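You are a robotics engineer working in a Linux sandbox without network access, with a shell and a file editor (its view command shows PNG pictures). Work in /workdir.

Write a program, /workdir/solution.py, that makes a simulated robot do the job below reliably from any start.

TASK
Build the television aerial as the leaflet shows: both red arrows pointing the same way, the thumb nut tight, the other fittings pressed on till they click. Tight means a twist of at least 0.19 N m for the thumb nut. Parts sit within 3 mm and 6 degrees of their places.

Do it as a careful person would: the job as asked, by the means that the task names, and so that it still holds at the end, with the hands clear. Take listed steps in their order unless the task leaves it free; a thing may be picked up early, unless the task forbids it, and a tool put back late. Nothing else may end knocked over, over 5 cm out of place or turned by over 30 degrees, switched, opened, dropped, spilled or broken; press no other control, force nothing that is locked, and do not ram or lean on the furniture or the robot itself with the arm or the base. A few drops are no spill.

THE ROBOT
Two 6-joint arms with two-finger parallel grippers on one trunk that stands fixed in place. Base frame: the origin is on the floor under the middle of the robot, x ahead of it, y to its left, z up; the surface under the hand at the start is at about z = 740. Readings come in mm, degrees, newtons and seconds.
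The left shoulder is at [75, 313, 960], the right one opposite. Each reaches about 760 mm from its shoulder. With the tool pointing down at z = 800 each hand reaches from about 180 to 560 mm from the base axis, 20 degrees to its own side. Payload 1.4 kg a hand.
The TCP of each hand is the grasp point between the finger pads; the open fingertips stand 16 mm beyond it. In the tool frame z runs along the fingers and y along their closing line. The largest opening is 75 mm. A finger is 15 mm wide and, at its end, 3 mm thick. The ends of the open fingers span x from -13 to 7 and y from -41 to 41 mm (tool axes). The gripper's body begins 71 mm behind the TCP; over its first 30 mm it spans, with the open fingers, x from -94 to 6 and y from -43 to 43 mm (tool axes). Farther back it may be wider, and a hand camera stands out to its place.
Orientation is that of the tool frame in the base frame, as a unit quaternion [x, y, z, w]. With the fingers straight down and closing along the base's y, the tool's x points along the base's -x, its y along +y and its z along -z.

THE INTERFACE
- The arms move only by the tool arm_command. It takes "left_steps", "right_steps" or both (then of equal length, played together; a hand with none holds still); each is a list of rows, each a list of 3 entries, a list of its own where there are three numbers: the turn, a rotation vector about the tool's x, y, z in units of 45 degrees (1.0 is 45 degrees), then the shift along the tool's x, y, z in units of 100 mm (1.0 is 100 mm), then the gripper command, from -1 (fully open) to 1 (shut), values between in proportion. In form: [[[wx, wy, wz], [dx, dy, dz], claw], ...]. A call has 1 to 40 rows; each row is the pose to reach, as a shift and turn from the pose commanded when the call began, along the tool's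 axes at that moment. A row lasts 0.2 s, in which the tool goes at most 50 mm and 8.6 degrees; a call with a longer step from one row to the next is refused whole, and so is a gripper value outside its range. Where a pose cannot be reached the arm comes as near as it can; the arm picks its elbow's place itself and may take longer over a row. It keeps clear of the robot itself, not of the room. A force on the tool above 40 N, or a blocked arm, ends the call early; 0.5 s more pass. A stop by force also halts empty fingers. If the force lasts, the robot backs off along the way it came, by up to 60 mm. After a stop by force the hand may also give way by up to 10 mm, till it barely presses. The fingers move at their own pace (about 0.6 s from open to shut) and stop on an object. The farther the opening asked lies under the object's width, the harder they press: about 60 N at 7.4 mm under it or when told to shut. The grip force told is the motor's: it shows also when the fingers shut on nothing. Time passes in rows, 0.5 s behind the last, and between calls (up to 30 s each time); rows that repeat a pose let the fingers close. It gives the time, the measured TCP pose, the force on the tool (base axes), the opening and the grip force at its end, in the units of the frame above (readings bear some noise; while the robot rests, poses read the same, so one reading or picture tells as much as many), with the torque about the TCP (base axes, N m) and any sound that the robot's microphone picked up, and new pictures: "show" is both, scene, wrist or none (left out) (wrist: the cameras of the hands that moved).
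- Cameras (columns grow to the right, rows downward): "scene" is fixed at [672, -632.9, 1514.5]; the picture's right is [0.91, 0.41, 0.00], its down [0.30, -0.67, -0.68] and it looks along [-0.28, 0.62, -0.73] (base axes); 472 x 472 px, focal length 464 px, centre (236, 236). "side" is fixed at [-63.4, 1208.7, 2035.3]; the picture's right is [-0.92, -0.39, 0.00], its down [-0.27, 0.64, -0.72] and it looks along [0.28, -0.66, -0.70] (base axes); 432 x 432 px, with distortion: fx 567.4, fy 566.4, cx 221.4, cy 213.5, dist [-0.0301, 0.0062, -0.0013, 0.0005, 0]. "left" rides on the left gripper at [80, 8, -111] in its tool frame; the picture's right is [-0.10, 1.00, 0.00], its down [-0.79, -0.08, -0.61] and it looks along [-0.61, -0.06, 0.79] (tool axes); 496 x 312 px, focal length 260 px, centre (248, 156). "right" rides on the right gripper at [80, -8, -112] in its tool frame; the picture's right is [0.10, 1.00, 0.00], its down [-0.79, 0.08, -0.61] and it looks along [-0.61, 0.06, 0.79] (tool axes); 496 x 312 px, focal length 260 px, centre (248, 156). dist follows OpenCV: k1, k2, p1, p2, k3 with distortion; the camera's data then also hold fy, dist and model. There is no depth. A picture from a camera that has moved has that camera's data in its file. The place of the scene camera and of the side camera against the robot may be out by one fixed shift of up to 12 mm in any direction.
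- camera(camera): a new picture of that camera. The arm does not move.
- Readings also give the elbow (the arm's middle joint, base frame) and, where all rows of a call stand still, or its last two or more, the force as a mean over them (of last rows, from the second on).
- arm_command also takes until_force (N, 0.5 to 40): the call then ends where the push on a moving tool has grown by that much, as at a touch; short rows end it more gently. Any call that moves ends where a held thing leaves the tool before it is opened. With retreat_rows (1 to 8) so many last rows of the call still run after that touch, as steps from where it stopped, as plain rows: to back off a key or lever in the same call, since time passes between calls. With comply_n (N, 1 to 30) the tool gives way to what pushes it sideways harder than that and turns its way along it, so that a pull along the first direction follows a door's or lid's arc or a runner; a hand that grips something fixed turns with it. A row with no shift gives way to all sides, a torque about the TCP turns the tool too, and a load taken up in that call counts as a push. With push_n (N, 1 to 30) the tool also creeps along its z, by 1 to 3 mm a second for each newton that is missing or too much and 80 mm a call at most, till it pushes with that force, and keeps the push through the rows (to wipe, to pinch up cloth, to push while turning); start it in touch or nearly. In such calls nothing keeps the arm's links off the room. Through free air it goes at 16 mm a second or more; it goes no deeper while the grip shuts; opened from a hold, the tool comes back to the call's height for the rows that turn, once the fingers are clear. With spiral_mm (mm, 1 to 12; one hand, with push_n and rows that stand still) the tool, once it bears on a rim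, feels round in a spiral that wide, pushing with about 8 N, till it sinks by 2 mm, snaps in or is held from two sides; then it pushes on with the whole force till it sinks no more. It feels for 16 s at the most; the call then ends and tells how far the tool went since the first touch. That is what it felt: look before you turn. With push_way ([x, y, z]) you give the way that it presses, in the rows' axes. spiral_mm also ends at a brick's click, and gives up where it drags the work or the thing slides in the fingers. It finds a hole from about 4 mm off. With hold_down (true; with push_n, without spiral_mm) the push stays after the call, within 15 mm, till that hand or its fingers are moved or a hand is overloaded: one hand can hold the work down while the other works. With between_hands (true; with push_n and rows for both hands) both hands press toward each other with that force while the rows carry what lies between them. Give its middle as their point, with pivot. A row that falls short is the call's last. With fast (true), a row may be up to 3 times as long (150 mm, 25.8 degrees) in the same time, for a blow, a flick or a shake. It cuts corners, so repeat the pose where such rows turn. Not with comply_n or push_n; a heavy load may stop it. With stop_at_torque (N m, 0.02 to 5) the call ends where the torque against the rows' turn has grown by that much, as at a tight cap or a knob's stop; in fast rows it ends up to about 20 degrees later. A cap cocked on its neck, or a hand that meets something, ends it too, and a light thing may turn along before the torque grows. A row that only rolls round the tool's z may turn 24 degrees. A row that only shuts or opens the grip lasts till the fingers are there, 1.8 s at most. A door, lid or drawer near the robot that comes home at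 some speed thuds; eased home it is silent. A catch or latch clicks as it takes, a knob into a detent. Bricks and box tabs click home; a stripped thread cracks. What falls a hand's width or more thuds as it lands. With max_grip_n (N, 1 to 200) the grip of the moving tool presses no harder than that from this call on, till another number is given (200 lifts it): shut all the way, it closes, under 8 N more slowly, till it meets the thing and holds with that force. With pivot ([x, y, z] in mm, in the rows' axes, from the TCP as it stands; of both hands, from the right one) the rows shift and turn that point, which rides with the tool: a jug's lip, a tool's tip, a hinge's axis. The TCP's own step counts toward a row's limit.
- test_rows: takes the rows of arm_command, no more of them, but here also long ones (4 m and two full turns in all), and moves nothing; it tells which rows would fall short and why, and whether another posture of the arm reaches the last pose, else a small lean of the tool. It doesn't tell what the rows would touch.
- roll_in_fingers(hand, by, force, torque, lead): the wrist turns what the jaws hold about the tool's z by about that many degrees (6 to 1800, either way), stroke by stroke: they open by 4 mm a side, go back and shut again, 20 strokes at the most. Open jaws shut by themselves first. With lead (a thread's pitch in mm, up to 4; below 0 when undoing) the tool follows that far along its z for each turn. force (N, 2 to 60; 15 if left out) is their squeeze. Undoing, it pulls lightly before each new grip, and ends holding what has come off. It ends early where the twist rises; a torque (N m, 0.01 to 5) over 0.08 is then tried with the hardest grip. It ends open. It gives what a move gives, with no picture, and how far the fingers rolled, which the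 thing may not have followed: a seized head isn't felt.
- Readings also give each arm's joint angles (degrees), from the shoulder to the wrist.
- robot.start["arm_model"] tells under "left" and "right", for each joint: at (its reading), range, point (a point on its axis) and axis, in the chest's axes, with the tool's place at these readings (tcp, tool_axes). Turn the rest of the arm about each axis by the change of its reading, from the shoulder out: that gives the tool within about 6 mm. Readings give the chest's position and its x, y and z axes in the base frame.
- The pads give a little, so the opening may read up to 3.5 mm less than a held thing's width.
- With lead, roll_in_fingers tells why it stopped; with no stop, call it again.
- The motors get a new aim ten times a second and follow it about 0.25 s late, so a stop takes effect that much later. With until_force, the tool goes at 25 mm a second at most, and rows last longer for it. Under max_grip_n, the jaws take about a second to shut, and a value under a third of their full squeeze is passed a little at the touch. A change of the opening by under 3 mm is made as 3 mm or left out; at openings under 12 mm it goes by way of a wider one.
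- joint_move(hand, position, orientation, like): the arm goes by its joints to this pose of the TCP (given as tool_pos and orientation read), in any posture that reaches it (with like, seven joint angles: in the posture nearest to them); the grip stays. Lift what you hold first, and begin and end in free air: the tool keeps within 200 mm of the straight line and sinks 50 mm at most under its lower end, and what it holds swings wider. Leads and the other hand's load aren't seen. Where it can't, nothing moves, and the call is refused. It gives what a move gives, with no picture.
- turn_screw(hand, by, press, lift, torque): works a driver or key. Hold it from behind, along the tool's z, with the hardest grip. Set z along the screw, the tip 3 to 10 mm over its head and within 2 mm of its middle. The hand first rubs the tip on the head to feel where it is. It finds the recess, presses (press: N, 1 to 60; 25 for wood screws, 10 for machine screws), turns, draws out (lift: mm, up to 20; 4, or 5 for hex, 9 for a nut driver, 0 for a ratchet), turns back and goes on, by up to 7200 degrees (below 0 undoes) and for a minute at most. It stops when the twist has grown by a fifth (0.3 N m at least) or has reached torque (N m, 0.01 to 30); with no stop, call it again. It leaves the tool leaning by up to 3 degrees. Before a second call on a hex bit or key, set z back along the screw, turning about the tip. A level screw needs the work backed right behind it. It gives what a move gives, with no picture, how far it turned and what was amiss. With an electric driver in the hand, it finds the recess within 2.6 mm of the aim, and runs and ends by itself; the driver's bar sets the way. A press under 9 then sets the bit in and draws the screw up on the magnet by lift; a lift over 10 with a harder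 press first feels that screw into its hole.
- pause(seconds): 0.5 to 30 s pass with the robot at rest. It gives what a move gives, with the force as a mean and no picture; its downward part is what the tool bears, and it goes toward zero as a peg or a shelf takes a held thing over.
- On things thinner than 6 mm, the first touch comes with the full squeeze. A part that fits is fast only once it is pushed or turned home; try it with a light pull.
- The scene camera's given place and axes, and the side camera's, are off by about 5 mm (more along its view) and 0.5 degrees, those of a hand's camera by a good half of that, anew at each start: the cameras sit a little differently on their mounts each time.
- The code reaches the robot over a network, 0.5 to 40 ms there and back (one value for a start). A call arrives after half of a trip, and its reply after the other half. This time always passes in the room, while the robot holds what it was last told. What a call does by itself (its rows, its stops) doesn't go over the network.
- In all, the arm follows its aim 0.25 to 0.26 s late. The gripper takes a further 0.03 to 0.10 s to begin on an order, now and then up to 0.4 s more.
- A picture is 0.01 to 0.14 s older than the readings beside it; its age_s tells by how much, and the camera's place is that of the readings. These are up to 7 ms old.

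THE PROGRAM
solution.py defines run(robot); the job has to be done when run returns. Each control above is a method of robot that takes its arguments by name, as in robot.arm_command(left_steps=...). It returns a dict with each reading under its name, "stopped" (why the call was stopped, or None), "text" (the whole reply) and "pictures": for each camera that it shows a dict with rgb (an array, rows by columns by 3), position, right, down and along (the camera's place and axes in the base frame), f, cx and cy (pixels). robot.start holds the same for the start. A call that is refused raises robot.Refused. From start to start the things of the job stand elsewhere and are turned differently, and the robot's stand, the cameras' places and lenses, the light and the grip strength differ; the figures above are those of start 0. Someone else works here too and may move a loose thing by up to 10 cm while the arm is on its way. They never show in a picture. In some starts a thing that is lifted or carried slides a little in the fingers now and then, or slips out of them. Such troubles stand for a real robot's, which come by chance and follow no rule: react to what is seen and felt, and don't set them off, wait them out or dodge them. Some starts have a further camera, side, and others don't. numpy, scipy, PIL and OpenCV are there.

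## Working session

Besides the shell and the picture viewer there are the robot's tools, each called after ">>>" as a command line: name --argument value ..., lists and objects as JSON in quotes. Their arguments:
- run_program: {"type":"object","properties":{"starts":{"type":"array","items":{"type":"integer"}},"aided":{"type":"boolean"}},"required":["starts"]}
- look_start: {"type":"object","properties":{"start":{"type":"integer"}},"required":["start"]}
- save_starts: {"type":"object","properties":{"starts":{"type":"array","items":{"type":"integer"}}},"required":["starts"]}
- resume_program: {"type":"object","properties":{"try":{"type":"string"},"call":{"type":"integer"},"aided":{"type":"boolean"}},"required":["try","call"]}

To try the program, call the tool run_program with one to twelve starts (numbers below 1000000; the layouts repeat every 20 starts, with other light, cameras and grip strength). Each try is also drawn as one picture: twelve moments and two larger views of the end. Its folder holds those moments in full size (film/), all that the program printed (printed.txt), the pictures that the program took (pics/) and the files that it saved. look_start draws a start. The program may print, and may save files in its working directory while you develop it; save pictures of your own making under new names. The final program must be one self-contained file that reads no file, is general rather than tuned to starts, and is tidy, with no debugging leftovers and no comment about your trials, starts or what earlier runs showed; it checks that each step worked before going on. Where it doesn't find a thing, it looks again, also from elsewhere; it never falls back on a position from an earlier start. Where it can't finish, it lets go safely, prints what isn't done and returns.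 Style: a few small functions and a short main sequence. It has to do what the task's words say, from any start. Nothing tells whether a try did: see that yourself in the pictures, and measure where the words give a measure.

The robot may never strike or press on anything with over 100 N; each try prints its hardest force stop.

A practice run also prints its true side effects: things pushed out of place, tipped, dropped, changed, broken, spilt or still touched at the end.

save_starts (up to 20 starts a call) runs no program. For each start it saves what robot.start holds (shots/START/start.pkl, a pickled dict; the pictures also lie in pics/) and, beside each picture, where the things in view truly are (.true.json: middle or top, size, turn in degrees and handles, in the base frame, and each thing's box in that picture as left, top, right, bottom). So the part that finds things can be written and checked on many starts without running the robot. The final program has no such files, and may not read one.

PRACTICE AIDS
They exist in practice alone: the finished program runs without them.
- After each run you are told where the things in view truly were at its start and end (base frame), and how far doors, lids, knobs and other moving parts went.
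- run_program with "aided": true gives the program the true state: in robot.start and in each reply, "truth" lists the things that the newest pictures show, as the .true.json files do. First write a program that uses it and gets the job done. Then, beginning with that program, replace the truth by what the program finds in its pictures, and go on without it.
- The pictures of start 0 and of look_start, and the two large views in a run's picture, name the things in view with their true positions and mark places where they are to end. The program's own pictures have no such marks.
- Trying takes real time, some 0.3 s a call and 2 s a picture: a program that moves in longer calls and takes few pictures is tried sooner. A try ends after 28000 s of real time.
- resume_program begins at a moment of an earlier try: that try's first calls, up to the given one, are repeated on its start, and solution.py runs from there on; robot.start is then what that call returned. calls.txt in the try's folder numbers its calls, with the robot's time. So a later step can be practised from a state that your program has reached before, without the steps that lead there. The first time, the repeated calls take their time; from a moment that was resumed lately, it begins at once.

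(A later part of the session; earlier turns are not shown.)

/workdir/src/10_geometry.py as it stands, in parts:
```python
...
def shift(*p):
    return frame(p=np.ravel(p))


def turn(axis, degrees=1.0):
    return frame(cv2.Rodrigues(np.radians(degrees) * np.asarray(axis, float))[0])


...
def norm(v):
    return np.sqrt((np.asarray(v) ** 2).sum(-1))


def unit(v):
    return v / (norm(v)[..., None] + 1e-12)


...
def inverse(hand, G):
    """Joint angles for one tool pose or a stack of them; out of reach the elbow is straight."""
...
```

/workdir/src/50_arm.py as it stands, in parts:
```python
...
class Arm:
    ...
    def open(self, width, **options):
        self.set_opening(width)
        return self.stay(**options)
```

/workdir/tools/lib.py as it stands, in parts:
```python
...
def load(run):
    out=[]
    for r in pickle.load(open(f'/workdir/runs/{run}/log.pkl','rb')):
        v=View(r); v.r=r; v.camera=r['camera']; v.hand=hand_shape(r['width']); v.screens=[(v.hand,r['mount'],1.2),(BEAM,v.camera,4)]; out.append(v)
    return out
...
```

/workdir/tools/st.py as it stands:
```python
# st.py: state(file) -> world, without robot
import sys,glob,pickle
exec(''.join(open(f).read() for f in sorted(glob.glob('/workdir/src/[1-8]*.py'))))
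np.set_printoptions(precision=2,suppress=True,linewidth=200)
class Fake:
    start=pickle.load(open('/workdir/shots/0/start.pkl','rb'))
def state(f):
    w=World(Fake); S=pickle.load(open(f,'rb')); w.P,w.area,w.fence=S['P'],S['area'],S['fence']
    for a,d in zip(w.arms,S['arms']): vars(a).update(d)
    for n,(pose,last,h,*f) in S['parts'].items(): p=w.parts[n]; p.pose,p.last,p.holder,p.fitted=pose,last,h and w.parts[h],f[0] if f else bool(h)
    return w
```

```bash
cd /workdir && ./lg 20 | grep -v "see #" | sed -n '1,75p' | cut -c1-170
```

```text
== /workdir/runs/036_start20
 31.2 SAVED survey call 15
 51.8 examine True mast(415 -199 815 y87 t1) T(418 -199 815 y-92 t0 z748) #14 q0.79 lead9.00 odds0.0 n1
 51.8 plan mast right final 24.6 [40.6, 40.6] [15. 26. 103. 42. 3. 17.] [33. 50. 63. 59. -5. -28.] cpu0.2
 60.6 hold 24.1 [-1.2 0.2 0.1] [-0. -0.07 -0.2 -0.14 0. -0. ]
 63.3 load #17 foot0.79 mast0.80 [0.14 -0.91 0.63 -0.91 -0.08 0.04] 24.1
 67.1 load #18 foot0.88 mast0.82 [0.09 -0.39 0.94 -0.73 -0.04 0.12] 24.1 (array([0.7, -1. , 0.5]),)
 68.7 load #19 foot0.90 mast0.79 [-0.05 0.37 1.09 -0.42 0.04 0. ] 24.1 (array([0.6, -1.7, 1.1]),)
 70.8 above [0.04 -0.35 -1.82 -0.12 0.07 -0.41] [-0.02 0.14 -0.67 0.71 -0.07 -0.42]
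 82.2 ! right None ['heard: snap'] False [-0.3 -0.6 15.8] 24.1
 83.5 pressed True [0.08 1.14 1.17 0.09 0.22 -0.15]
 83.5 entered [0.08 1.14 1.17 0.09 0.22 -0.15] [0.2 -0.6 -0.1]
 86.6 confirm True #20 foot0.91 mast0.81 [0.11 -0.11 0.04 -0.09 0.14 -0.11]
 86.6 SITS mast(467 -45 815 y-29 t1) T(468 -45 815 y-29 t0 z748) [0.11 -0.11 0.04 -0.09 0.14 -0.11]
 86.6 SAVED mast call 37
 86.6 place [466.22 -44.8 -28.93] [440. 25. 66.] cpu9
 121.7 slid right [466.22 -44.8 -28.93] [440. 25. 66.] slant10 foot(447 21 760 y64 t1) T(449 21 759 y65 t0 z740)
 121.7 SAVED foot call 48
 132.2 examine True knob(347 -395 754 y-1 t31) T(351 -394 753 y-172 t32 z739) #25 q0.78 lead2.84 odds2.0 n2
 132.2 plan knob right final 23.2 [39.2, 39.2] [-40. 48. 104. 48. -24. 46.] [29. 50. 80. 51. -0. 85.] cpu0.1
 144.2 hold 22.4 [-0.9 0. 0.9] [-0. 0.84 -0.34 0.04 0. -0. ]
 146.8 load #28 knob0.90 [0.09 0.82 -0.27 0.98 0.07 -0.05] 22.4
 151.9 load #29 foot0.89 knob0.88 [0.07 0.92 -0.22 1. 0.14 -0.08] 22.4 (array([0.5, -0.7, 0.2]),)
 153.5 load #30 foot0.92 knob0.87 [0.05 0.96 -0.11 0.94 0.25 -0.13] 22.4 (array([0.2, -0.2, 0.3]),)
 156.7 above [-0.06 0.37 0.26 -0.02 -0.11 0.13] [-0.05 0.14 -0.18 0.16 -0.01 0.08]
 165.9 ! right None ['heard: snap'] False [-1.5 -0.7 14.5] 22.4
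 167.2 pressed True [0.17 -0.39 -0.12 -0.03 0.36 0. ]
 167.2 entered [0.17 -0.39 -0.12 -0.03 0.36 0. ] [-3. -0.9 0.2]
 170.2 confirm True #31 foot0.92 knob0.87 [0.03 -0.09 0.62 0.06 0.09 -0. ]
 170.2 SITS knob(434 -41 777 y64 t1) T(436 -41 776 y-138 t0 z768) [0.03 -0.09 0.62 0.06 0.09 -0. ]
 170.2 SAVED knob call 71
 173.0 examine True boom(318 57 749 y-90 t0) T(320 57 749 y-90 t0 z740) #32 q0.69 lead9.00 odds0.0 n1
 173.0 plan boom left final 22 [38, 38] [-48. 42. 103. 36. 0. 42.] [-31. 50. 58. 72. 1. -95.] cpu0.1
 188.6 hold 21.3 [0.1 0.6 2.3] [-0.12 0. -1.02 0. 0.27 -0. ]
 191.2 load #35 foot0.68 boom0.74 [-1.04 0.04 0.6 0.39 -0.11 0.12] 21.3
 198.1 ! left None [] True [0.4 0.6 -0.1] 21.3
 199.4 TROUBLE the left arm was stopped on its way boom(427 11 920 y34 t1) T(426 10 920 y34 t0 z910)
 203.4 load #36 foot0.61 boom0.69 [-1.18 -0.04 0.84 -0. -0.4 0.22] 21.3
 212.6 examine True boom(361 167 749 y0 t0) T(362 165 749 y1 t0 z740) #37 q0.65 lead5.10 odds0.0 n1
 212.6 plan boom left final 22 [38, 38] [-20. 47. 96. 47. 4. -20.] [-27. 50. 60. 70. 11. -91.] cpu0.0
 220.6 hold 21.3 [1.1 0.3 1.4] [-0.36 0. -1.28 0. 0.26 -0. ]
 223.3 load #40 foot0.63 boom0.68 [-0.61 -0.16 0.67 -0.57 0.44 0.07] 21.3
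 227.0 ! left None [] True [-1.9 1. -1. ] 21.3
 228.3 TROUBLE the left arm was stopped on its way boom(435 72 943 y36 t4) T(435 72 942 y36 t4 z923)
 229.5 ! left None [] True [2.5 -0.5 0. ] 21.3
 230.9 TROUBLE the left arm was stopped on its way boom(420 85 940 y32 t2) T(419 83 939 y32 t2 z922)
 234.8 TROUBLE the left arm was stopped on its way boom(385 152 770 y0 t4) T(386 151 770 y0 t4 z746)
 240.5 load #41 foot0.66 boom0.68 [-0.66 -0.2 0.89 -0.72 0.15 0.05] 21.3
 249.8 TROUBLE the left arm was stopped on its way boom(362 164 749 y0 t0) T(381 154 749 y0 t0 z740)
 250.9 examine True boom(379 156 749 y0 t0) T(381 154 749 y0 t0 z740) #42 q0.72 lead2.65 odds0.0 n1
 250.9 plan boom left final 22 [38, 38] [-22. 42. 101. 36. 0. -22.] [-30. 51. 57. 73. 1. -95.] cpu0.1
 259.1 hold 21.3 [0.7 -0.6 1.7] [-4.7 0. -1.85 0. 0.31 0. ]
 261.9 load #45 foot0.65 boom0.72 [-0.45 0.06 1.4 0.17 1.39 0.05] 21.3
 265.6 ! left None [] True [-2.3 1.9 -1.9] 21.3
 266.9 TROUBLE the left arm was stopped on its way boom(442 68 942 y39 t0) T(444 69 941 y39 t1 z928)
 270.9 load #46 foot0.61 boom0.69 [-0.62 -0.05 1.62 -0.27 1.61 0.11] 21.3
 280.6 examine True boom(355 168 749 y-1 t0) T(355 165 749 y0 t0 z740) #47 q0.73 lead1.92 odds0.0 n1
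 280.6 plan boom left final 22 [38, 38] [-19. 56. 84. 60. 6. -18.] [-24. 51. 61. 68. 20. -88.] cpu0.0
 283.6 TROUBLE the left arm was stopped on its way boom(355 168 749 y-1 t0) T(355 165 749 y0 t0 z740)
 286.0 examine True boom(354 167 749 y0 t0) T(355 165 749 y0 t0 z740) #48 q0.68 lead9.00 odds0.0 n1
 286.0 plan boom left final 22 [38, 38] [-19. 37. 113. 29. 6. -19.] [-31. 42. 72. 59. -0. -95.] cpu0.0
 295.0 hold 22.0 [-0.1 1.4 5. ] [0.53 -1.38 -1.2 -7. 0.19 -0.01]
 297.7 load #51 foot0.64 boom0.73 [-0.53 0.13 0.24 1.24 -0.45 0.22] 21.7
 302.8 TROUBLE the left arm was stopped on its way boom(469 14 908 y64 t1) T(469 14 909 y64 t2 z897)
 307.7 load #52 foot0.63 boom0.68 [-0.86 0.12 -0.04 0.95 -0.45 0.21] 21.3
 316.9 examine True boom(362 166 749 y-1 t0) T(363 164 749 y0 t0 z740) #53 q0.71 lead2.05 odds0.0 n1
 316.9 plan boom left final 22 [38, 38] [-22. 40. 107. 34. -0. -21.] [-30. 51. 57. 72. 1. -95.] cpu0.1
 325.0 hold 21.3 [0.9 0.2 1.5] [-0.76 0. -0.46 0. 0.3 -0. ]
 327.6 load #56 foot0.63 boom0.73 [-0.24 0.01 0.89 -0.24 0.84 0.03] 21.3
 331.2 ! left None [] True [-2. 1.9 -1. ] 21.3
 332.5 TROUBLE the left arm was stopped on its way boom(448 57 931 y42 t1) T(449 57 930 y42 t0 z920)
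 336.4 load #57 foot0.61 boom0.71 [-0.52 -0.03 0.61 -0.48 0.58 0.07] 21.3
 345.7 examine True boom(360 171 749 y0 t0) T(360 169 749 y0 t0 z740) #58 q0.72 lead2.08 odds0.0 n1
 345.7 plan boom left final 22 [38, 38] [-19. 56. 82. 61. 6. -17.] [-24. 52. 62. 68. 20. -88.] cpu0.1
 353.6 hold 21.7 [3.4 -0.5 0.2] [0.09 0. -1.38 0. 0.18 0. ]
```

```bash
cd /workdir && cat > tools/calls.py <<'E'
# calls.py START t0 t1 : the calls in a time window with commanded and read joints
exec(open('/workdir/tools/st.py').read())
run=sorted(glob.glob('/workdir/runs/*_start%s'%sys.argv[1]))[-1]; tape=pickle.load(open(run+'/tape.pkl','rb'))
W=[(float(a),float(b)) for a,b in zip(sys.argv[2::2],sys.argv[3::2])]
def pose(r,h):
    x=np.array(r[h+'_orientation'],float); return shift(r[h+'_tool_pos'])@turn(unit(x[:3]),2*np.degrees(np.arctan2(norm(x[:3]),x[3])))
np.set_printoptions(precision=1)
for i,(n,k,r) in enumerate(tape):
    if n=='arm_command' and any(a<=r['t']<=b for a,b in W):
        h='left' if 'left_steps' in k else 'right'; rows=k[h+'_steps']
        print(i,r['t'],h[0],len(rows),inverse(h,pose(r,h)),np.array(r[h+'_tool_pos']).round(),np.array(r[h+'_ft_force']),r[h+'_width'],r['stopped'] or '',*[l[:230] for l in r['text'].split('\n') if not l.startswith(('t:','left_','right_','chest','truth','pic')) and len(l)>3 and ('reach' in l or 'heard' in l or 'short' in l)])
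E
python tools/calls.py 20 190 200 226 236 248 250 281 284 301 303 | sed 's/  */ /g; s/\[ /[/g'
```

```text
80 191.2 l 4 [-48.1 37.3 101.5 41.1 0.7 41.5] [316. 55. 784.] [-0.9 0.4 -0.2] 21.3 
81 198.1 l 30 [-33.3 53.6 38.3 87.6 0.3 -68.3] [426. 10. 928.] [0.4 0.6 -0.1] 21.3 left hand out of reach, approached as far as the arm can: row 24 (row 24: joint 4 at its end (1 is at the shoulder); short by 6.0 mm and 3.0 degrees)
82 199.4 l 4 [-33.3 53.8 38. 87.8 0.2 -68.3] [426. 10. 928.] [-0.5 0.2 -1.7] 21.3 
97 227.0 l 19 [-24. 47.2 46.2 88.1 6.7 -60.2] [433. 71. 951.] [-1.9 1. -1. ] 21.3 left hand out of reach, approached as far as the arm can: row 13 (row 13: joint 4 at its end (1 is at the shoulder); short by 10.0 mm and 3.0 degrees)
98 228.3 l 4 [-24. 47.2 46.1 88.1 6.7 -60.2] [433. 71. 951.] [-1.6 0.8 -0.5] 21.3 
99 229.5 l 15 [-23.7 44.9 51.1 87.8 6.2 -55.9] [419. 83. 948.] [2.5 -0.5 0. ] 21.3 left hand out of reach, approached as far as the arm can: row 1 (row 1: joint 4 at its end (1 is at the shoulder); short by 8.0 mm and 3.0 degrees)
100 230.9 l 4 [-23.7 44.9 51.2 87.8 6.2 -55.9] [419. 83. 947.] [2.1 -1.3 -0.7] 21.3 
101 234.8 l 14 [-20.8 44.2 92.3 47.9 3.3 -21.6] [385. 149. 778.] [-3.3 1.4 -0.6] 21.3 
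109 249.8 l 6 [-22.2 24.2 87.4 70.3 2.2 -22.9] [356. 154. 928.] [1.6 -0.6 -0.4] 38.5 
127 283.6 l 6 [-18.3 51.6 79.8 68.6 6. -17.9] [363. 168. 797.] [-0.4 0.4 -0.4] 38.5 
136 302.8 l 19 [-30.1 57.6 33.1 88.1 0.8 -94.7] [467. 10. 919.] [0.3 0.2 -0.5] 21.7 
```

```bash
cd /workdir && ./lg 20 | grep -v "see #" | sed -n '88,200p' | cut -c1-150 | grep -v "load #\|plan boom\|examine True boom\|hold 2" | head -60
```

```text
 411.7 pressed False [1.5 0.56 0.6 -0.12 -0.64 0.31]
 411.7 entered [1.5 0.56 0.6 -0.12 -0.64 0.31] [3.9 1.8 0.7]
 414.6 confirm True #71 foot0.91 mast0.59 boom0.87 [0.02 -0.35 0.44 0.07 -0.27 0.22]
 414.6 SITS boom(450 24 867 y64 t1) T(450 24 868 y65 t0 z858) [0.02 -0.35 0.44 0.07 -0.27 0.22]
 414.6 SAVED boom call 193
 419.6 examine True washer(370 -208 750 y1 t0) T(374 -210 750 y-1 t0 z748) #72 q0.85 lead9.00 odds0.0 n1
 419.6 plan washer right final 25 [41, 41] [16. 25. 130. 10. 4. 15.] [40. 49. 56. 59. 1. 5.] cpu0.4
 440.4 above [-0.03 0.15 -0.17 0.06 0.24 -0.33] [0.01 -0.38 0.66 -0.53 -0.01 -0.33]
 442.8 rim [0.51 0.89 9.87] -> [-0.47 0.83 10.88] [-0.4 -0.3 -0.3]
 455.5 wiped [-0.8 0.6 4.83 -0.07 0.29 0. ] [-1.4 0. 0. ]
 461.0 pressed False [-1.82 0.73 0.93 -0.15 0.78 0. ]
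 461.0 entered [-1.82 0.73 0.93 -0.15 0.78 0. ] [-1.6 -1.5 -1.2]
 463.8 confirm True #78 foot0.90 mast0.83 boom0.78 wash0.75 [0.03 0.22 -0.86 -0.18 0.03 0. ]
 463.8 SITS washer(448 22 871 y64 t2) T(448 21 873 y32 t0 z870) [0.03 0.22 -0.86 -0.18 0.03 0. ]
 463.8 SAVED washer call 217
 472.1 examine True nut(411 -265 755 y0 t0) T(415 -264 755 y-33 t0 z748) #80 q0.77 lead2.07 odds2.0 n2
 472.1 plan nut right final 26.3 [42.3, 42.3] [3. 28. 124. 13. -13. -40.] [40. 45. 62. 55. 5. 20.] cpu0.0
 490.3 above [-0.23 -0.18 -0.99 -0.09 0.25 0.17] [-0. -0.31 0.35 -0.34 -0.01 0.19]
 495.5 twist True 328 248 1.4 [0.06 -0.09 0. ] [-1.6 -2. -0.5] felt0.00 T(449 21 888 y-80 t0 z881)
 499.5 fast True [-0.28 -0.05 5.68 0.06 0.11 -0. ] T(449 21 888 y-80 t0 z881)
 502.3 confirm True #86 foot0.92 mast0.84 boom0.83 nut0.63 [-0.2 0.03 5.72 0.3 -0.14 0. ]
 521.5 twist True 328 192 3.8 [-0.1 -0.45 0.04] [-3.7 2.1 -0.1] felt0.04 T(449 21 887 y143 t0 z880)
 534.6 twist True 328 192 3.1 [0.04 -0.19 -0.01] [-2. 0.9 -0.1] felt-0.01 T(449 21 887 y7 t0 z880)
 547.8 twist True 328 192 2.7 [-0.06 -0.26 0.02] [-2.4 1.4 0.1] felt0.02 T(449 21 886 y-130 t0 z879)
 560.9 twist True 328 192 2.3 [-0.13 -0.49 -0.06] [2. -1.7 1. ] felt-0.34 T(449 21 886 y93 t0 z879)
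 574.8 twist True 328 192 1.9 [-0.07 -0.28 0.04] [-2.8 1.7 0.2] felt0.04 T(449 21 886 y-43 t0 z879)
 588.5 ! left stopped in row 19 (left hand): the torque grew by the amount asked; the commanded pose is now the measured one [] False [-0.4 0.6 -0.6] 
 589.8 twist False 328 192 1.5 [-0.13 -0.2 0.03] [-0.5 0.5 0.6] felt-0.02 T(449 21 885 y-178 t0 z878)
 603.1 ! left stopped in row 17 (left hand): the torque grew by the amount asked; the commanded pose is now the measured one [] False [-0.1 0.6 0.8] 2
 604.4 twist False 328 192 1.2 [-0.03 -0.07 -0.02] [0.6 0.2 0.1] felt-0.07 T(449 21 885 y63 t0 z878)
 605.3 twist True 203.79011400154025 203.79011400154025 2.2 [0.04 -0.32 0.03] [-6.3 2.2 0. ] felt0.03 T(449 21 885 y57 t0 z878)
 606.2 twist True 199.79011400154025 199.79011400154025 2.2 [0.11 -0.29 0.02] [-2.6 0.3 -0.5] felt0.02 T(449 21 885 y54 t0 z878)
 607.2 twist True 195.79011400154025 195.79011400154025 2.2 [0.14 -0.43 0.07] [-2.2 0.2 -1.1] felt0.03 T(449 21 885 y50 t0 z878)
 620.3 ! left stopped in row 15 (left hand): the torque grew by the amount asked; the commanded pose is now the measured one [] False [2. 0. 1.4] 26.6
 621.6 twist False 328 192 0.7 [-0.03 -0.08 -0.04] [-0.3 -1.8 1. ] felt-0.04 T(449 21 885 y-53 t0 z878)
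 622.6 twist True 220.31464486621365 220.31464486621365 1.7 [0.09 -0.14 0.02] [-2.1 2.4 -1.1] felt0.02 T(449 21 885 y-58 t0 z878)
 623.5 twist True 216.31464486621365 216.31464486621365 1.7 [0.04 -0.36 0.05] [-3.6 1.7 -1.6] felt0.05 T(449 21 885 y-62 t0 z878)
 624.4 twist True 212.31464486621365 212.31464486621365 1.7 [0.09 -0.33 0.03] [-3.1 1.8 -2.2] felt0.03 T(449 21 885 y-66 t0 z878)
 625.3 twist True 208.31464486621365 208.31464486621365 1.7 [0.13 -0.21 0.06] [-2.2 2.3 -0.7] felt0.06 T(449 21 885 y-70 t0 z878)
 626.3 twist True 204.31464486621365 204.31464486621365 1.7 [0.09 -0.42 0.05] [-3.3 1.9 -1.6] felt0.05 T(449 21 885 y-74 t0 z878)
 627.2 twist True 200.31464486621365 200.31464486621365 1.7 [0.02 -0.34 0.03] [-2.8 2.4 -1.1] felt0.03 T(449 21 885 y-78 t0 z878)
 628.1 twist True 196.31464486621365 196.31464486621365 1.7 [-0.06 -0.47 0.07] [-2.8 2.6 -1.9] felt0.05 T(449 21 885 y-82 t0 z878)
 629.0 twist True 192.31464486621365 192.31464486621365 1.7 [-0.04 -0.45 0.04] [-2.2 2.4 -1.4] felt0.01 T(449 21 885 y-86 t0 z878)
 642.5 twist True 328 192 0.2 [0.02 -0.08 0.02] [-6.1 2.1 -0.8] felt0.02 T(449 21 884 y-138 t0 z877)
 649.5 TROUBLE the boom isn't where it was nut(449 21 883 y64 t2) T(449 21 884 y-136 t0 z877)
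 654.9 TROUBLE the left arm was stopped on its way nut(449 21 883 y64 t2) T(449 21 884 y-178 t0 z877)
 656.4 TROUBLE the boom isn't where it was nut(449 21 883 y64 t2) T(449 21 884 y-178 t0 z877)
 657.8 examine True foot(446 21 759 y64 t0) T(449 21 759 y65 t0 z740) #99 q0.86 lead8.21 odds0.0 n1
 659.9 TROUBLE the boom isn't where it was nut(448 21 883 y64 t2) T(449 21 884 y-178 t0 z877)
 661.5 examine True foot(446 21 759 y64 t0) T(449 21 759 y65 t0 z740) #101 q0.87 lead9.00 odds0.0 n1
 663.4 TROUBLE the boom isn't where it was nut(448 21 883 y64 t2) T(449 21 884 y-178 t0 z877)
 665.0 examine True foot(447 21 759 y64 t0) T(449 21 759 y65 t0 z740) #103 q0.87 lead9.00 odds0.0 n1
 667.0 TROUBLE the boom isn't where it was nut(448 21 883 y64 t2) T(449 21 884 y-178 t0 z877)
 668.5 examine True foot(447 21 759 y64 t0) T(449 21 759 y65 t0 z740) #105 q0.87 lead9.00 odds0.0 n1
 670.5 TROUBLE the boom isn't where it was nut(448 21 884 y64 t2) T(449 21 884 y-178 t0 z877)
 672.1 examine True foot(447 21 759 y64 t0) T(449 21 759 y65 t0 z740) #107 q0.88 lead9.00 odds0.0 n1
 674.0 TROUBLE the boom isn't where it was nut(449 21 884 y64 t2) T(449 21 884 y-178 t0 z877)
 675.6 examine True foot(447 21 759 y64 t0) T(449 21 759 y65 t0 z740) #109 q0.87 lead9.00 odds0.0 n1
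 677.5 TROUBLE the boom isn't where it was nut(448 21 884 y64 t2) T(449 21 884 y-178 t0 z877)
 679.1 examine True foot(447 21 759 y64 t0) T(449 21 759 y65 t0 z740) #111 q0.87 lead9.00 odds0.0 n1
```

```bash
cd /workdir && ./lg 21 | grep -v "see #\|load #\|SAVED\|hold 2" | sed -n '12,60p' | cut -c1-160; ./lg 22 | grep -v "see #\|SAVED" | awk '$1>520' | grep -v "twist True [0-9.]*\.[0-9]* " | cut -c1-160 | head -70
```

```text
 115.9 slid left [502.72 103.88 84.62] [490. 25. 78.] slant20 foot(486 20 760 y79 t1) T(489 19 759 y79 t0 z740)
 124.4 examine True knob(367 -129 756 y0 t0) T(369 -130 756 y-44 t0 z748) #24 q0.73 lead1.80 odds1.0 n1
 124.4 plan knob right final 23.2 [39.2, 39.2] [26. 40. 103. 37. -0. 26.] [26. 62. 55. 63. -0. 82.] cpu0.0
 142.5 above [0.11 -0.5 0.39 -0.16 -0.1 0.05] [-0.02 -0.04 0.18 -0.29 -0.12 0.03]
 144.8 rim [-0.2 0.36 8.7 ] -> [-1.04 0.33 10.03] [3.1 1.6 2.4]
 156.3 wiped [0.99 0.18 4.03 -0.29 0.26 0. ] [0.8 -0.2 -0.4]
 167.0 pressed False [0.24 0.31 4.16 -1.71 1.04 0.02]
 167.0 entered [0.24 0.31 4.16 -1.71 1.04 0.02] [-3.9 -2. 0.6]
 170.1 confirm True #30 foot0.89 knob0.88 [0.01 0.02 1.94 0.23 0.08 -0. ]
 170.1 TROUBLE the knob isn't home knob(489 -44 778 y79 t1) T(492 -45 778 y-101 t0 z770)
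 170.1 plan knob right final 23.2 [39.2, 39.2] [22. 59. 64. 57. -10. 94.] [22. 59. 64. 57. -10. 94.] cpu0.1
 182.3 ! right None ['heard: snap'] False [-1.8 -1.2 14.4] 22.1
 183.6 pressed True [0.29 -0.1 0.29 1.41 1.43 -0.02]
 186.7 confirm True #33 foot0.79 knob0.84 [-0.01 0.01 0.08 0.13 0.3 -0. ]
 186.7 SITS knob(490 -44 776 y79 t1) T(492 -45 776 y-101 t0 z768) [-0.01 0.01 0.08 0.13 0.3 -0. ]
 195.0 examine True boom(356 111 749 y-83 t1) T(358 111 749 y-83 t0 z740) #34 q0.85 lead1.75 odds0.0 n1
 195.0 plan boom left final 22 [38, 38] [-43. 56. 81. 59. -12. 38.] [-22. 55. 54. 68. 20. -101.] cpu0.0
 215.3 TROUBLE the left arm was stopped on its way boom(505 23 910 y79 t1) T(508 24 910 y79 t1 z898)
 229.5 examine True boom(414 222 749 y30 t0) T(415 220 749 y30 t0 z740) #39 q0.86 lead1.77 odds0.0 n1
 229.5 plan boom left final 22 [38, 38] [-4. 60. 73. 64. 11. -32.] [-22. 55. 54. 68. 20. -101.] cpu0.0
 245.1 TROUBLE the left arm was stopped on its way boom(503 22 914 y79 t1) T(505 22 915 y79 t1 z903)
 258.6 examine True boom(418 221 749 y30 t0) T(419 219 749 y30 t0 z740) #44 q0.85 lead1.82 odds0.0 n1
 258.6 plan boom left final 22 [38, 38] [-6. 41. 103. 32. 6. -36.] [-29. 51. 56. 67. -2. -108.] cpu0.0
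 273.0 ! left None [] True [-5.9 2.5 -2.8] 21.4
 274.3 TROUBLE the left arm was stopped on its way boom(493 61 919 y69 t1) T(495 59 918 y69 t1 z909)
 288.3 examine True boom(410 235 749 y0 t0) T(411 232 749 y0 t0 z740) #49 q0.73 lead2.02 odds0.0 n1
 288.3 plan boom left final 22 [38, 38] [-7. 43. 99. 37. 7. -7.] [-29. 51. 56. 67. -2. -108.] cpu0.1
 299.0 ! left stopped in row 3 (left hand): the held thing left the tool; the commanded pose is now the measured one [] False [-1.8 0.7 -0.4] 0.0
 300.3 TROUBLE the boom has slipped out of the fingers boom(407 235 777 y0 t6) T(408 231 749 y0 t0 z740)
 311.0 examine True boom(406 233 749 y0 t0) T(408 231 749 y0 t0 z740) #54 q0.87 lead1.54 odds0.0 n1
 311.0 plan boom left final 22 [38, 38] [-9. 64. 66. 70. 3. -9.] [-22. 55. 55. 67. 20. -101.] cpu0.1
 329.3 TROUBLE the left arm was stopped on its way boom(507 23 916 y79 t0) T(508 22 916 y79 t1 z904)
 342.7 examine True boom(418 220 749 y30 t0) T(419 219 749 y30 t0 z740) #59 q0.76 lead1.96 odds0.0 n1
 342.7 plan boom left ('stage', array([411., 228., 740.]), np.float64(1.0)) 22 [38, 38] [-9. 44. 97. 39. 0. -38.] [-8. 43. 99. 38. -0. -38.] cpu0.1
 364.2 examine True boom(414 231 749 y30 t0) T(416 229 749 y30 t0 z740) #64 q0.74 lead2.13 odds0.0 n1
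 364.2 plan boom left ('stage', array([411., 236., 740.]), np.float64(1.0)) 22 [38, 38] [-7. 44. 99. 38. 0. -37.] [-6. 43. 99. 38. -0. -36.] cpu0.1
 385.8 examine True boom(414 238 749 y30 t0) T(415 237 749 y30 t0 z740) #69 q0.74 lead2.43 odds0.0 n1
 385.8 plan boom left ('stage', array([411., 240., 740.]), np.float64(1.0)) 22 [38, 38] [-6. 43. 99. 38. 0. -36.] [-6. 43. 99. 38. -0. -36.] cpu0.1
 407.8 examine True boom(414 242 749 y30 t0) T(416 240 749 y30 t0 z740) #74 q0.72 lead2.71 odds0.0 n1
 407.8 plan boom left ('stage', array([411., 244., 740.]), np.float64(1.0)) 22 [38, 38] [-6. 43. 99. 38. 0. -36.] [-5. 43. 99. 38. -0. -35.] cpu0.1
 429.7 examine True boom(414 245 749 y30 t0) T(415 243 749 y30 t0 z740) #79 q0.72 lead2.71 odds0.0 n1
 429.7 plan boom left ('stage', array([411., 248., 740.]), np.float64(1.0)) 22 [38, 38] [-5. 43. 99. 38. 0. -35.] [-5. 43. 99. 37. -0. -35.] cpu0.1
 451.1 examine True boom(413 250 749 y30 t0) T(415 248 749 y30 t0 z740) #84 q0.72 lead2.96 odds0.0 n1
 451.1 plan boom left ('stage', array([411., 252., 740.]), np.float64(1.0)) 22 [38, 38] [-5. 43. 99. 37. 0. -35.] [-4. 43. 99. 37. -0. -34.] cpu0.1
 472.4 examine True boom(414 254 749 y30 t0) T(415 252 749 y30 t0 z740) #89 q0.73 lead2.71 odds0.0 n1
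 472.4 plan boom left ('stage', array([411., 256., 740.]), np.float64(1.0)) 22 [38, 38] [-4. 43. 99. 38. 0. -34.] [-4. 43. 100. 37. -0. -34.] cpu0.1
 491.9 Traceback (most recent call last):
<run_path>.Trouble: the boom could not be put in place

== /workdir/runs/036_start22
 520.4 twist True 336 184 -0.2 [-0.03 -0.47 -0.02] [-3.5 0.3 0.4] felt-0.02 T(450 59 884 y-83 t0 z877)
 534.4 ! left stopped in row 21 (left hand): the torque grew by the amount asked; the commanded pose is now the measured one [] False [-1.1 1.4 -1.4] 26.3
 535.7 twist False 336 184 -0.6 [-0.08 -0.53 0. ] [-2.3 0.4 0.2] felt-0.07 T(451 58 883 y125 t1 z876)
 549.7 twist True 336 184 -0.9 [-0.09 -0.56 0.02] [-3.5 0.6 1.4] felt-0.01 T(450 59 883 y-27 t0 z876)
 566.1 twist True 336 184 -1.3 [0.01 -0.6 0.06] [-7. 3.1 0.3] felt0.06 T(450 59 882 y-180 t0 z875)
 576.5 ! left stopped in row 4 (left hand): the torque grew by the amount asked; the commanded pose is now the measured one [] False [-1.6 1. -1.2] 26.6
 577.9 twist False 336 184 -1.8 [-0.03 -0.1 -0.02] [-1.1 0.8 -0.4] felt-0.05 T(450 59 882 y173 t0 z875)
 626.3 twist True 336 184 -2.0 [-0.1 -0.56 0.6 ] [-4.3 1.8 -0.2] felt0.60 T(455 72 882 y-103 t0 z875)
 636.1 confirm False #76 foot0.17 mast0.08 boom0.14 nut0.17 [-0. 0. -0. -0. -0. -0.]
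 636.1 TROUBLE the nut has stuck before it was down nut(454 57 882 y65 t2) T(455 73 882 y-104 t0 z875)
 639.7 TROUBLE the foot isn't where it was nut(454 57 882 y65 t2) T(455 73 882 y-104 t0 z875)
 645.2 examine True foot(457 70 760 y47 t0) T(455 73 759 y48 t0 z740) #79 q0.69 lead9.00 odds0.0 n2
 650.0 TROUBLE the boom isn't where it was nut(458 71 883 y47 t2) T(455 73 882 y-104 t0 z875)
 651.6 examine True foot(458 71 760 y47 t0) T(455 73 759 y48 t0 z740) #81 q0.62 lead1.14 odds0.0 n1
 660.0 ! left stopped in row 3 (left hand): the torque grew by the amount asked; the commanded pose is now the measured one [] False [-1.7 0.6 -1.1] 26.3
 661.3 twist False 360 208 -1.4 [-0.13 -0.06 -0.1 ] [-0.4 0.5 -0.4] felt-0.10 T(455 72 882 y-108 t0 z875)
 666.5 confirm True #84 foot0.62 boom0.80 nut0.66 [-0.26 0.51 -0.16 -0.01 0.02 0. ]
 677.8 examine True dipole(479 -223 760 y179 t0) T(479 -221 760 y-1 t0 z748) #86 q0.61 lead1.15 odds0.0 n2
 677.8 plan dipole right final 35.6 [51.6, 51.6] [5. 46. 92. 42. 0. 96.] [47. 36. 79. 65. -3. -87.] cpu0.0
 687.4 hold 35.6 [0.6 -0.4 2.4] [-0. 0.09 1. -0.02 0. -0. ]
 689.9 load #89 dipo0.34 [-0.09 -0.27 -0.47 0. -0.56 0.06] 35.6
 700.4 load #90 foot0.67 mast0.84 boom0.64 dipo0.33 [-0.08 -0.32 -0.62 -0.23 -0.64 0.17] 35.6 (array([-0.5, 1.3, -1.1]),)
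 702.3 load #91 foot0.64 mast0.81 boom0.62 dipo0.32 [-0.09 -0.23 -0.73 -0.19 -0.7 0.17] 35.6 (array([-0.8, 1.4, -1. ]),)
 703.8 above [-0.29 0.1 0.6 0.16 0.09 0.05] [0.06 0.01 0.15 -0.24 0.16 0.12]
 712.6 ! right None ['heard: snap'] False [-0.7 -0.3 15. ] 35.6
 714.0 pressed True [-0.23 1.45 -2.27 -0.24 -0.12 0.05]
 714.0 entered [-0.23 1.45 -2.27 -0.24 -0.12 0.05] [1.4 0.7 -0.5]
 716.8 confirm True #92 foot0.77 mast0.78 boom0.61 dipo0.62 [0.14 0.37 -0.06 -1.73 0.26 -0.01]
 716.8 SITS dipole(369 -20 884 y44 t1) T(363 -17 882 y-135 t0 z870) [0.14 0.37 -0.06 -1.73 0.26 -0.01]
 723.8 examine True reflector(561 -227 797 y-2 t0) T(559 -222 797 y-1 t0 z748) #94 q0.61 lead9.00 odds0.0 n2
 723.8 plan reflector right final 15 [31, 31] [9. 49. 67. 45. 3. 10.] [40. 13. 94. 54. -4. -3.] cpu0.0
 733.9 hold 15.1 [-2.1 -0.1 -0.5] [-2.55 -0. -1.84 -0. 0.34 -0. ]
 736.4 load #97 refl0.35 [0.13 -1.01 -0.4 -0.59 -0.12 -0.03] 15.1
 741.5 load #98 foot0.56 boom0.51 refl0.36 [0.51 -0.81 -0.33 -0.45 -0.51 -0.01] 15.1 (array([-1.8, 2.7, 1.5]),)
 743.7 load #99 foot0.56 boom0.59 refl0.31 [-0.16 -0.75 -0.1 -0.44 0.03 -0.06] 15.1 (array([-2.1, 3.1, 1.1]),)
 745.6 above [-0.52 -0.1 -1.09 -0.07 0.26 -0.22] [-0.06 -0.22 0.06 -0.09 -0.18 -0.23]
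 747.9 rim [0.23 1.13 5.16] -> [-0.2 1.11 5.84] [0.4 0.4 1.9]
 760.6 wiped [2.41 0.95 6.03 0.12 -0.61 -0.12] [-0.5 -1.3 0.9]
 760.6 rim [2.41 0.95 6.03] -> [2.33 0.94 6.16] [-0.5 -1.3 0.9]
 763.1 load #100 foot0.58 boom0.55 refl0.34 [-0.33 -0.52 0.3 -0.3 -0.05 -0.05] 14.8 (array([-2.7, 2.9, 1.7]),)
 765.9 above [-0.31 0.46 0.7 0.04 0.22 -0.2 ] [-0.05 -0.22 0.46 -0.46 -0.06 -0.23]
 774.2 wiped [0.4 0.38 5.86 -0.03 -0.6 0.12] [0. 1.1 2.4]
 774.2 rim [0.4 0.38 5.86] -> [0.26 0.37 6.08] [0. 1.1 2.4]
 786.9 wiped [0.6 -1.42 6.23 -0.25 -0.62 -0.07] [0. -0.5 3. ]
 789.3 load #101 foot0.60 boom0.50 refl0.32 [-0.68 -0.23 0.45 -0.13 0.16 -0.03] 14.8 (array([-3.1, 2.2, 2. ]),)
 794.1 above [0.29 0.18 -0.54 -0.04 -0.03 -0.06] [-0.07 -0.01 -0.11 0.16 -0.08 -0.11]
 802.4 wiped [1.2 -0.25 5.96 -0.02 -0.87 -0.24] [-1.6 -0.2 1.9]
 812.2 wiped [-1.48 1.37 5.71 0.19 -0.46 0. ] [1.4 0.1 4. ]
 814.7 load #102 foot0.59 boom0.55 refl0.25 [-0.78 -0.03 0.41 -0.02 0.25 -0.04] 14.8 (array([-3. , 2.6, 1.9]),)
 817.5 above [0.36 0.01 0.17 -0.02 -0.07 -0.1 ] [-0.02 0.01 0.01 0.05 -0.06 -0.12]
 828.6 wiped [0.69 -0.61 5.9 0.19 -0.61 -0.15] [-0.1 -1. 2. ]
 839.4 wiped [1.7 -0.83 6.36 -0.23 -0.59 0.14] [0.4 0.6 5.1]
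 841.9 load #103 foot0.61 boom0.51 refl0.25 [-0.19 0.09 0.38 0.06 -0.11 -0.01] 14.8 (array([-2.9, 2.5, 1.3]),)
 845.6 above [-0.13 -0.39 -0.13 -0.03 0.05 0.13] [0.04 -0.05 0.03 -0.04 0.03 0.18]
 856.7 wiped [0.57 2.14 5.86 0.15 -0.72 -0.18] [-1.2 -0.9 0.8]
 868.2 wiped [-1.01 -1.66 6.09 -0.12 -0.62 0.14] [2.4 0.7 2.4]
 868.2 TROUBLE the reflector doesn't go in reflector(338 -60 928 y45 t3) T(334 -60 925 y45 t2 z873)
 875.5 load #104 foot0.76 refl0.68 [-0.39 0.16 0.18 0.1 0.01 0.01] 14.8
 884.3 examine True reflector(471 -201 797 y0 t0) T(470 -199 797 y1 t0 z748) #105 q0.66 lead9.00 odds0.0 n1
 884.3 plan reflector right final 15 [31, 31] [13. 39. 84. 48. 2. 13.] [40. 23. 80. 68. -3. -5.] cpu0.0
 891.8 hold 15.1 [-0.9 -0.3 1.5] [0.07 -0. 0.9 -0. -0.28 0. ]
 894.3 load #108 foot0.62 refl0.32 [-0.01 -0.36 -0.47 -0.17 0.16 -0.01] 15.1
 899.4 load #109 foot0.59 boom0.45 refl0.39 [0.11 -0.24 -0.55 -0.11 0.05 0.03] 15.1 (array([-3.2, 2.5, 1.4]),)
 901.5 TROUBLE the boom isn't where it was reflector(338 -59 933 y45 t3) T(335 -58 931 y46 t2 z878)
 911.2 examine True foot(459 70 760 y47 t1) T(455 73 759 y47 t0 z740) #111 q0.72 lead9.00 odds0.0 n1
 911.2 plan reflector right final 15 [None, 31] [-29. -7. 105. 71. -1. -4.] [40. 23. 80. 68. -3. -5.] cpu0.0
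 919.3 TROUBLE the boom isn't where it was reflector(339 -60 951 y46 t2) T(335 -58 949 y47 t2 z897)
 927.2 examine True foot(458 70 760 y47 t0) T(455 73 759 y47 t0 z740) #113 q0.71 lead9.00 odds0.0 n1
 927.2 plan reflector right final 15 [None, 31] [-29. -7. 105. 71. -1. -4.] [41. 22. 80. 68. -3. -5.] cpu0.0
```

```bash
cd /workdir && ./lg 22 | awk '$1>576 && $1<627' | grep twist | awk '{ $5=""; $4=int($4); print }' | cut -c1-120 | awk 'NR<4||NR>12'; cat tools/show.py | head -30
```

```text
577.9 twist False 336  -1.8 [-0.03 -0.1 -0.02] [-1.1 0.8 -0.4] felt-0.05 T(450 59 882 y173 t0 z875)
578.8 twist True 323  -0.8 [-0.01 -0.04 0.06] [2.1 -1.7 1.9] felt0.06 T(450 59 882 y168 t0 z875)
579.8 twist True 319  -0.8 [-0.01 -0.06 0.04] [2.9 -2.3 2.4] felt0.04 T(450 59 882 y164 t0 z875)
589.3 twist True 279  -0.8 [-0.07 -0.11 0.06] [1. -1.3 0.2] felt0.06 T(450 59 882 y124 t0 z875)
590.2 twist True 275  -0.8 [-0.01 -0.08 0.04] [0.8 -1.1 -0.3] felt0.04 T(450 59 882 y120 t0 z875)
591.1 twist True 271  -0.8 [0.11 -0.07 0.06] [0.9 -1. 0.7] felt0.04 T(450 59 882 y116 t0 z875)
592.1 twist True 267  -0.8 [0.11 -0.15 0.03] [0.4 -1.2 0.6] felt0.02 T(450 59 882 y112 t0 z875)
593.0 twist True 263  -0.8 [0.07 -0.13 0.01] [0.6 -0.7 0.2] felt-0.02 T(450 59 882 y108 t0 z875)
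594.0 twist True 259  -0.8 [0.21 -0.12 0.06] [0.1 -1.8 -0.2] felt0.05 T(450 59 882 y104 t0 z875)
594.9 twist True 255  -0.8 [0.02 -0.17 0.01] [-1.6 -0.1 -0.2] felt0.01 T(450 59 882 y100 t0 z875)
595.8 twist True 251  -0.8 [0.17 -0.12 0.07] [-0.2 -2.4 1.1] felt0.07 T(450 59 882 y96 t0 z875)
596.8 twist True 247  -0.8 [0.14 -0.05 0. ] [0.3 -1.5 0.5] felt-0.01 T(450 59 882 y92 t0 z875)
597.7 twist True 243  -0.8 [0.1 -0.03 0.08] [0.3 -1.3 1.4] felt0.08 T(450 59 882 y88 t0 z875)
598.6 twist True 239  -0.8 [0.06 -0.29 0.03] [-1.4 0.4 -0.6] felt-0.02 T(450 59 882 y84 t0 z875)
599.6 twist True 235  -0.8 [0.11 -0.28 0.05] [2.5 -2.7 0.6] felt-0.08 T(450 59 882 y80 t0 z875)
600.5 twist True 231  -0.8 [0.13 -0.07 0.09] [-2.6 -0.3 -0.1] felt0.09 T(450 59 882 y76 t0 z875)
601.5 twist True 227  -0.8 [0.07 -0.28 0.07] [0.4 -1.4 1.5] felt-0.01 T(450 59 882 y72 t0 z875)
602.4 twist True 223  -0.8 [0.02 -0.35 0.04] [-1.3 0.1 -0.3] felt-0.02 T(450 59 882 y68 t0 z875)
603.3 twist True 219  -0.8 [0.17 -0.17 0.03] [-0.4 -0.9 0. ] felt-0.01 T(450 59 882 y64 t0 z875)
604.3 twist True 215  -0.8 [0.02 -0.44 0.03] [-2.2 0. -0.4] felt-0.02 T(450 59 882 y60 t0 z875)
605.2 twist True 211  -0.8 [0.11 -0.52 0.01] [-3.3 -0.3 -0.5] felt-0.01 T(450 59 882 y56 t0 z875)
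606.1 twist True 207  -0.8 [0.22 -0.29 0.08] [3.5 -3.8 2.1] felt-0.17 T(450 59 882 y52 t0 z875)
607.1 twist True 203  -0.8 [0.05 -0.27 0.04] [-1.2 -1.3 1. ] felt0.01 T(450 59 882 y48 t0 z875)
608.0 twist True 199  -0.8 [0.1 -0.15 0.05] [-1.5 -0.1 0.3] felt0.05 T(450 59 882 y44 t0 z875)
609.0 twist True 195  -0.8 [0.03 -0.33 0.06] [-2.4 -0.1 0. ] felt0.06 T(450 59 882 y40 t0 z875)
609.9 twist True 191  -0.8 [0.07 -0.42 0.14] [2.6 -3.1 2.2] felt-0.14 T(450 59 882 y36 t0 z875)
611.0 twist True 187  -0.8 [0.03 -0.43 0.06] [3.8 -3.8 1.9] felt-0.30 T(450 59 882 y32 t0 z875)
626.3 twist True 336  -2.0 [-0.1 -0.56 0.6 ] [-4.3 1.8 -0.2] felt0.60 T(455 72 882 y-103 t0 z875)
"""show.py start:part:idx,idx ... : crops with the outlines as they stood when each next picture was taken"""
exec(open('/workdir/tools/lib.py').read())
import sys
sys.path.insert(0,'/workdir/tools'); from replay import rdir
K=make_kit(); ims=[]; sc=float(sys.argv[1]); n=int(sys.argv[2])
for arg in sys.argv[3:]:
    s,names,idx=arg.split(':'); L=pickle.load(open(rdir(s)+'/log.pkl','rb')); names=names.split(',')
    for i in map(int,idx.split(',')):
        r=dict(L[i]); r['rgb']=cv2.imdecode(r['rgb'],1); v=View(r); P=r.get('after') or r['poses']; cam=r.get('cam2',r['camera']); v.screen(hand_shape(r['width']),inv(r['mount']),1)
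        items=[(K[m].shape,inv(cam)@P[m],((0,255,255),(255,255,0),(255,0,255))[k%3]) for k,m in enumerate(names) if m in P]
        for S,C,_ in items: v.screen(S,C,.3)
        c=v.pixels(apply(items[0][1],K[names[0]].middle)) if items and names[0] in P else v.size/2
        im=draw(v,items,sc,1.5,(c,(n,n)) if n else None); cv2.putText(im,'%s #%d'%(s,i),(3,12),0,.45,(255,255,255)); ims.append(im)
sheet(ims,min(len(ims),max(1,1250//ims[0].shape[1])))
```

```bash
cd /workdir && ./lg 23 | grep -v "see #\|SAVED\|twist" | awk '$1>640' | cut -c1-150 | grep -v "above\|wiped" | head -50; python tools/show.py 1.25 0 22:boom,dipole,foot:90 22:boom,reflector,foot,dipole:99,109 22:boom,foot:111
```

```text
== /workdir/runs/036_start23
 646.2 hold 15.1 [0.6 0.3 0.6] [0.59 -0. 1.63 -0. -0.29 0. ]
 648.7 load #80 refl0.64 [0.65 0.58 0.39 0.38 -0.15 -0.01] 15.1
 653.6 load #81 foot0.74 boom0.78 refl0.63 [0.77 0.61 0.59 0.41 -0.42 0.1 ] 15.1 (array([0. , -1.4, 1.3]),)
 655.3 load #82 foot0.73 boom0.82 refl0.39 [0.78 0.59 0.71 0.4 -0.51 0.11] 15.1 (array([-0.9, -0.8, 1.6]),)
 665.8 ! right None ['heard: snap'] False [-0.3 -0.2 14.8] 15.1
 667.1 pressed True [-0.3 1.14 1.58 0.32 0.53 -0.21]
 667.1 entered [-0.3 1.14 1.58 0.32 0.53 -0.21] [-1.7 -0.9 -2.3]
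 670.0 confirm True #83 foot0.76 boom0.80 refl0.67 [-0.13 0.37 0.49 0.11 -0.84 0.05]
 670.0 SITS reflector(247 -166 920 y52 t1) T(247 -166 919 y52 t0 z870) [-0.13 0.37 0.49 0.11 -0.84 0.05]
 673.7 examine True lid(313 -319 754 y106 t0) T(314 -319 754 y106 t0 z748) #84 q0.77 lead2.99 odds0.0 n1
 673.7 plan lid right ('stage', array([390., -311., 748.]), np.float64(1.0)) 35.7 [51.7, 51.7] [-1. 28. 124. 28. -0. -17.] [-5. 40. 103. 38. 0. 25.] c
 680.9 hold 34.9 [-0.3 0.3 0.6] [-0. -1.09 0.51 -0.07 0. -0. ]
 683.3 load #87 foot0.66 lid0.82 [-0.03 0.52 -0.61 0.03 0.04 -0.09] 34.9
 686.5 load #88 lid0.85 [-0.05 0.59 -0.68 0.1 0.32 -0.22] 34.9
 695.5 examine True lid(389 -311 754 y60 t0) T(390 -311 754 y60 t0 z748) #89 q0.77 lead2.26 odds0.0 n1
 695.5 plan lid right final 47.8 [63.8, 63.8] [4. 37. 108. 35. -0. -56.] [38. 16. 103. 61. -1. -14.] cpu0.0
 704.6 hold 47.0 [0.7 -0.3 0.9] [-0.13 0. 0.44 0. -0.08 0. ]
 707.1 load #92 foot0.71 lid0.85 [-0.03 0.04 -0.36 0.11 0.22 -0. ] 47.0
 712.0 load #93 foot0.79 boom0.72 dipo0.49 lid0.78 [-0.1 -0.03 -0.45 0.08 0.94 -0.08] 47.0 (array([-0.6, -1.7, 0.6]),)
 713.7 load #94 foot0.76 boom0.76 dipo0.47 lid0.82 [-0.04 -0.02 -0.54 0.13 1.01 -0.08] 47.0 (array([-0.8, -0.8, 1.1]),)
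 717.3 rim [-0.32 0.26 4.25] -> [-1.08 0.28 5.63] [0.9 0.5 2.9]
 727.6 rim [1.58 -0.59 7.62] -> [1.92 -0.6 7.04] [-0.3 -0.3 4.3]
 730.1 load #95 foot0.75 boom0.74 dipo0.51 lid0.81 [-0.34 -0.06 -0.06 0.05 1.31 -0.16] 47.0 (array([-0.6, -1.7, 1.1]),)
 741.7 rim [-0.84 0.1 5.31] -> [-1.04 0.11 5.68] [1.3 0.3 3.2]
 753.9 load #96 foot0.80 boom0.76 dipo0.47 lid0.82 [-0.54 -0.05 0.11 0.1 1.47 -0.2 ] 47.0 (array([-1. , -1.6, 0.7]),)
 779.1 load #97 foot0.79 boom0.76 dipo0.50 lid0.81 [-0.45 -0.05 0.03 0.08 1.21 -0.22] 47.0 (array([-0.8, -1.7, 1.3]),)
 806.4 load #98 foot0.86 boom0.73 dipo0.46 lid0.83 [-0.42 -0.12 -0.02 0.02 1.26 -0.26] 47.0 (array([-1. , -2.1, 1. ]),)
 831.2 TROUBLE the lid doesn't go in lid(279 -128 898 y52 t1) T(279 -128 898 y52 t2 z890)
 837.8 load #99 foot0.50 lid0.88 [-0.18 -0.04 -0.15 0.17 0.44 -0. ] 47.0
 849.8 examine True lid(390 -281 754 y0 t0) T(390 -281 754 y0 t0 z748) #100 q0.69 lead1.48 odds0.0 n1
 849.8 plan lid right final 47.8 [63.8, 63.8] [3. 33. 114. 23. 0. 2.] [37. 7. 114. 50. -3. -15.] cpu0.0
 860.4 hold 47.0 [-0.6 0.6 0.8] [-0.6 0. 0.46 0. 0.11 0. ]
 862.9 load #103 lid0.74 [0.54 0.04 -0.19 0.1 -0.26 -0.08] 47.0
 868.1 load #104 foot0.76 boom0.84 dipo0.57 lid0.78 [0.55 0.01 -0.31 -0.18 0.41 -0.11] 47.0 (array([-0.9, -1.1, 0.1]),)
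 869.6 load #105 foot0.77 boom0.87 dipo0.59 lid0.73 [0.64 0.05 -0.35 -0.18 0.87 -0.06] 47.0 (array([-0.7, -0.7, -0.3]),)
 873.2 rim [-0.5 0.31 4.47] -> [-1.36 0.31 5.56] [0.1 -0.1 4.5]
 883.7 rim [3.03 -0.53 7.68] -> [3.49 -0.53 7.11] [-1.2 -2. 5.2]
 886.1 load #106 foot0.81 boom0.83 dipo0.51 lid0.96 [0.29 0.06 -0.05 -0.17 0.92 -0.13] 47.0 (array([0.2, -1.5, 0.5]),)
 898.4 rim [-1.18 0.06 4.8 ] -> [-1.59 0.07 5.35] [1.6 0.3 2.5]
 911.4 load #107 foot0.80 boom0.84 dipo0.53 lid0.93 [0.54 0.08 -0.4 -0.13 0.1 -0.28] 47.0 (array([0.2, -1. , 0.3]),)
 937.6 load #108 foot0.71 boom0.85 dipo0.55 lid0.90 [0.44 0.01 -0.17 -0.39 1.94 -0.46] 47.0 (array([0.3, -1.1, 0.2]),)
 964.8 load #109 foot0.80 boom0.83 dipo0.47 lid0.91 [0.79 0.02 -0.83 -0.37 -0.11 -0.49] 47.0 (array([0.1, -1.7, -0.4]),)
 966.1 load #110 foot0.74 boom0.87 dipo0.55 lid0.76 [0.46 0.02 -0.24 -0.4 1.6 -0.62] 47.0 (array([-0.3, -1. , 0.5]),)
 989.0 TROUBLE the lid doesn't go in lid(281 -129 898 y53 t1) T(281 -128 898 y53 t1 z890)
 996.1 load #111 lid0.72 [1.33 0.05 -1.01 -0.03 -0.21 0. ] 47.0
1009.4 examine True lid(390 -285 754 y0 t0) T(390 -285 754 y0 t0 z748) #112 q0.72 lead1.83 odds0.0 n1
1009.4 plan lid right final 47.8 [63.8, 63.8] [2. 41. 101. 38. -0. 2.] [38. 17. 103. 61. -0. -15.] cpu0.1
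1020.3 hold 47.0 [1.3 -0.5 1. ] [-0.24 0. 0.23 0. 0.13 -0. ]
1022.8 load #115 foot0.51 lid0.88 [0.44 0.14 -0.36 0.01 -0.35 -0.25] 47.0
```

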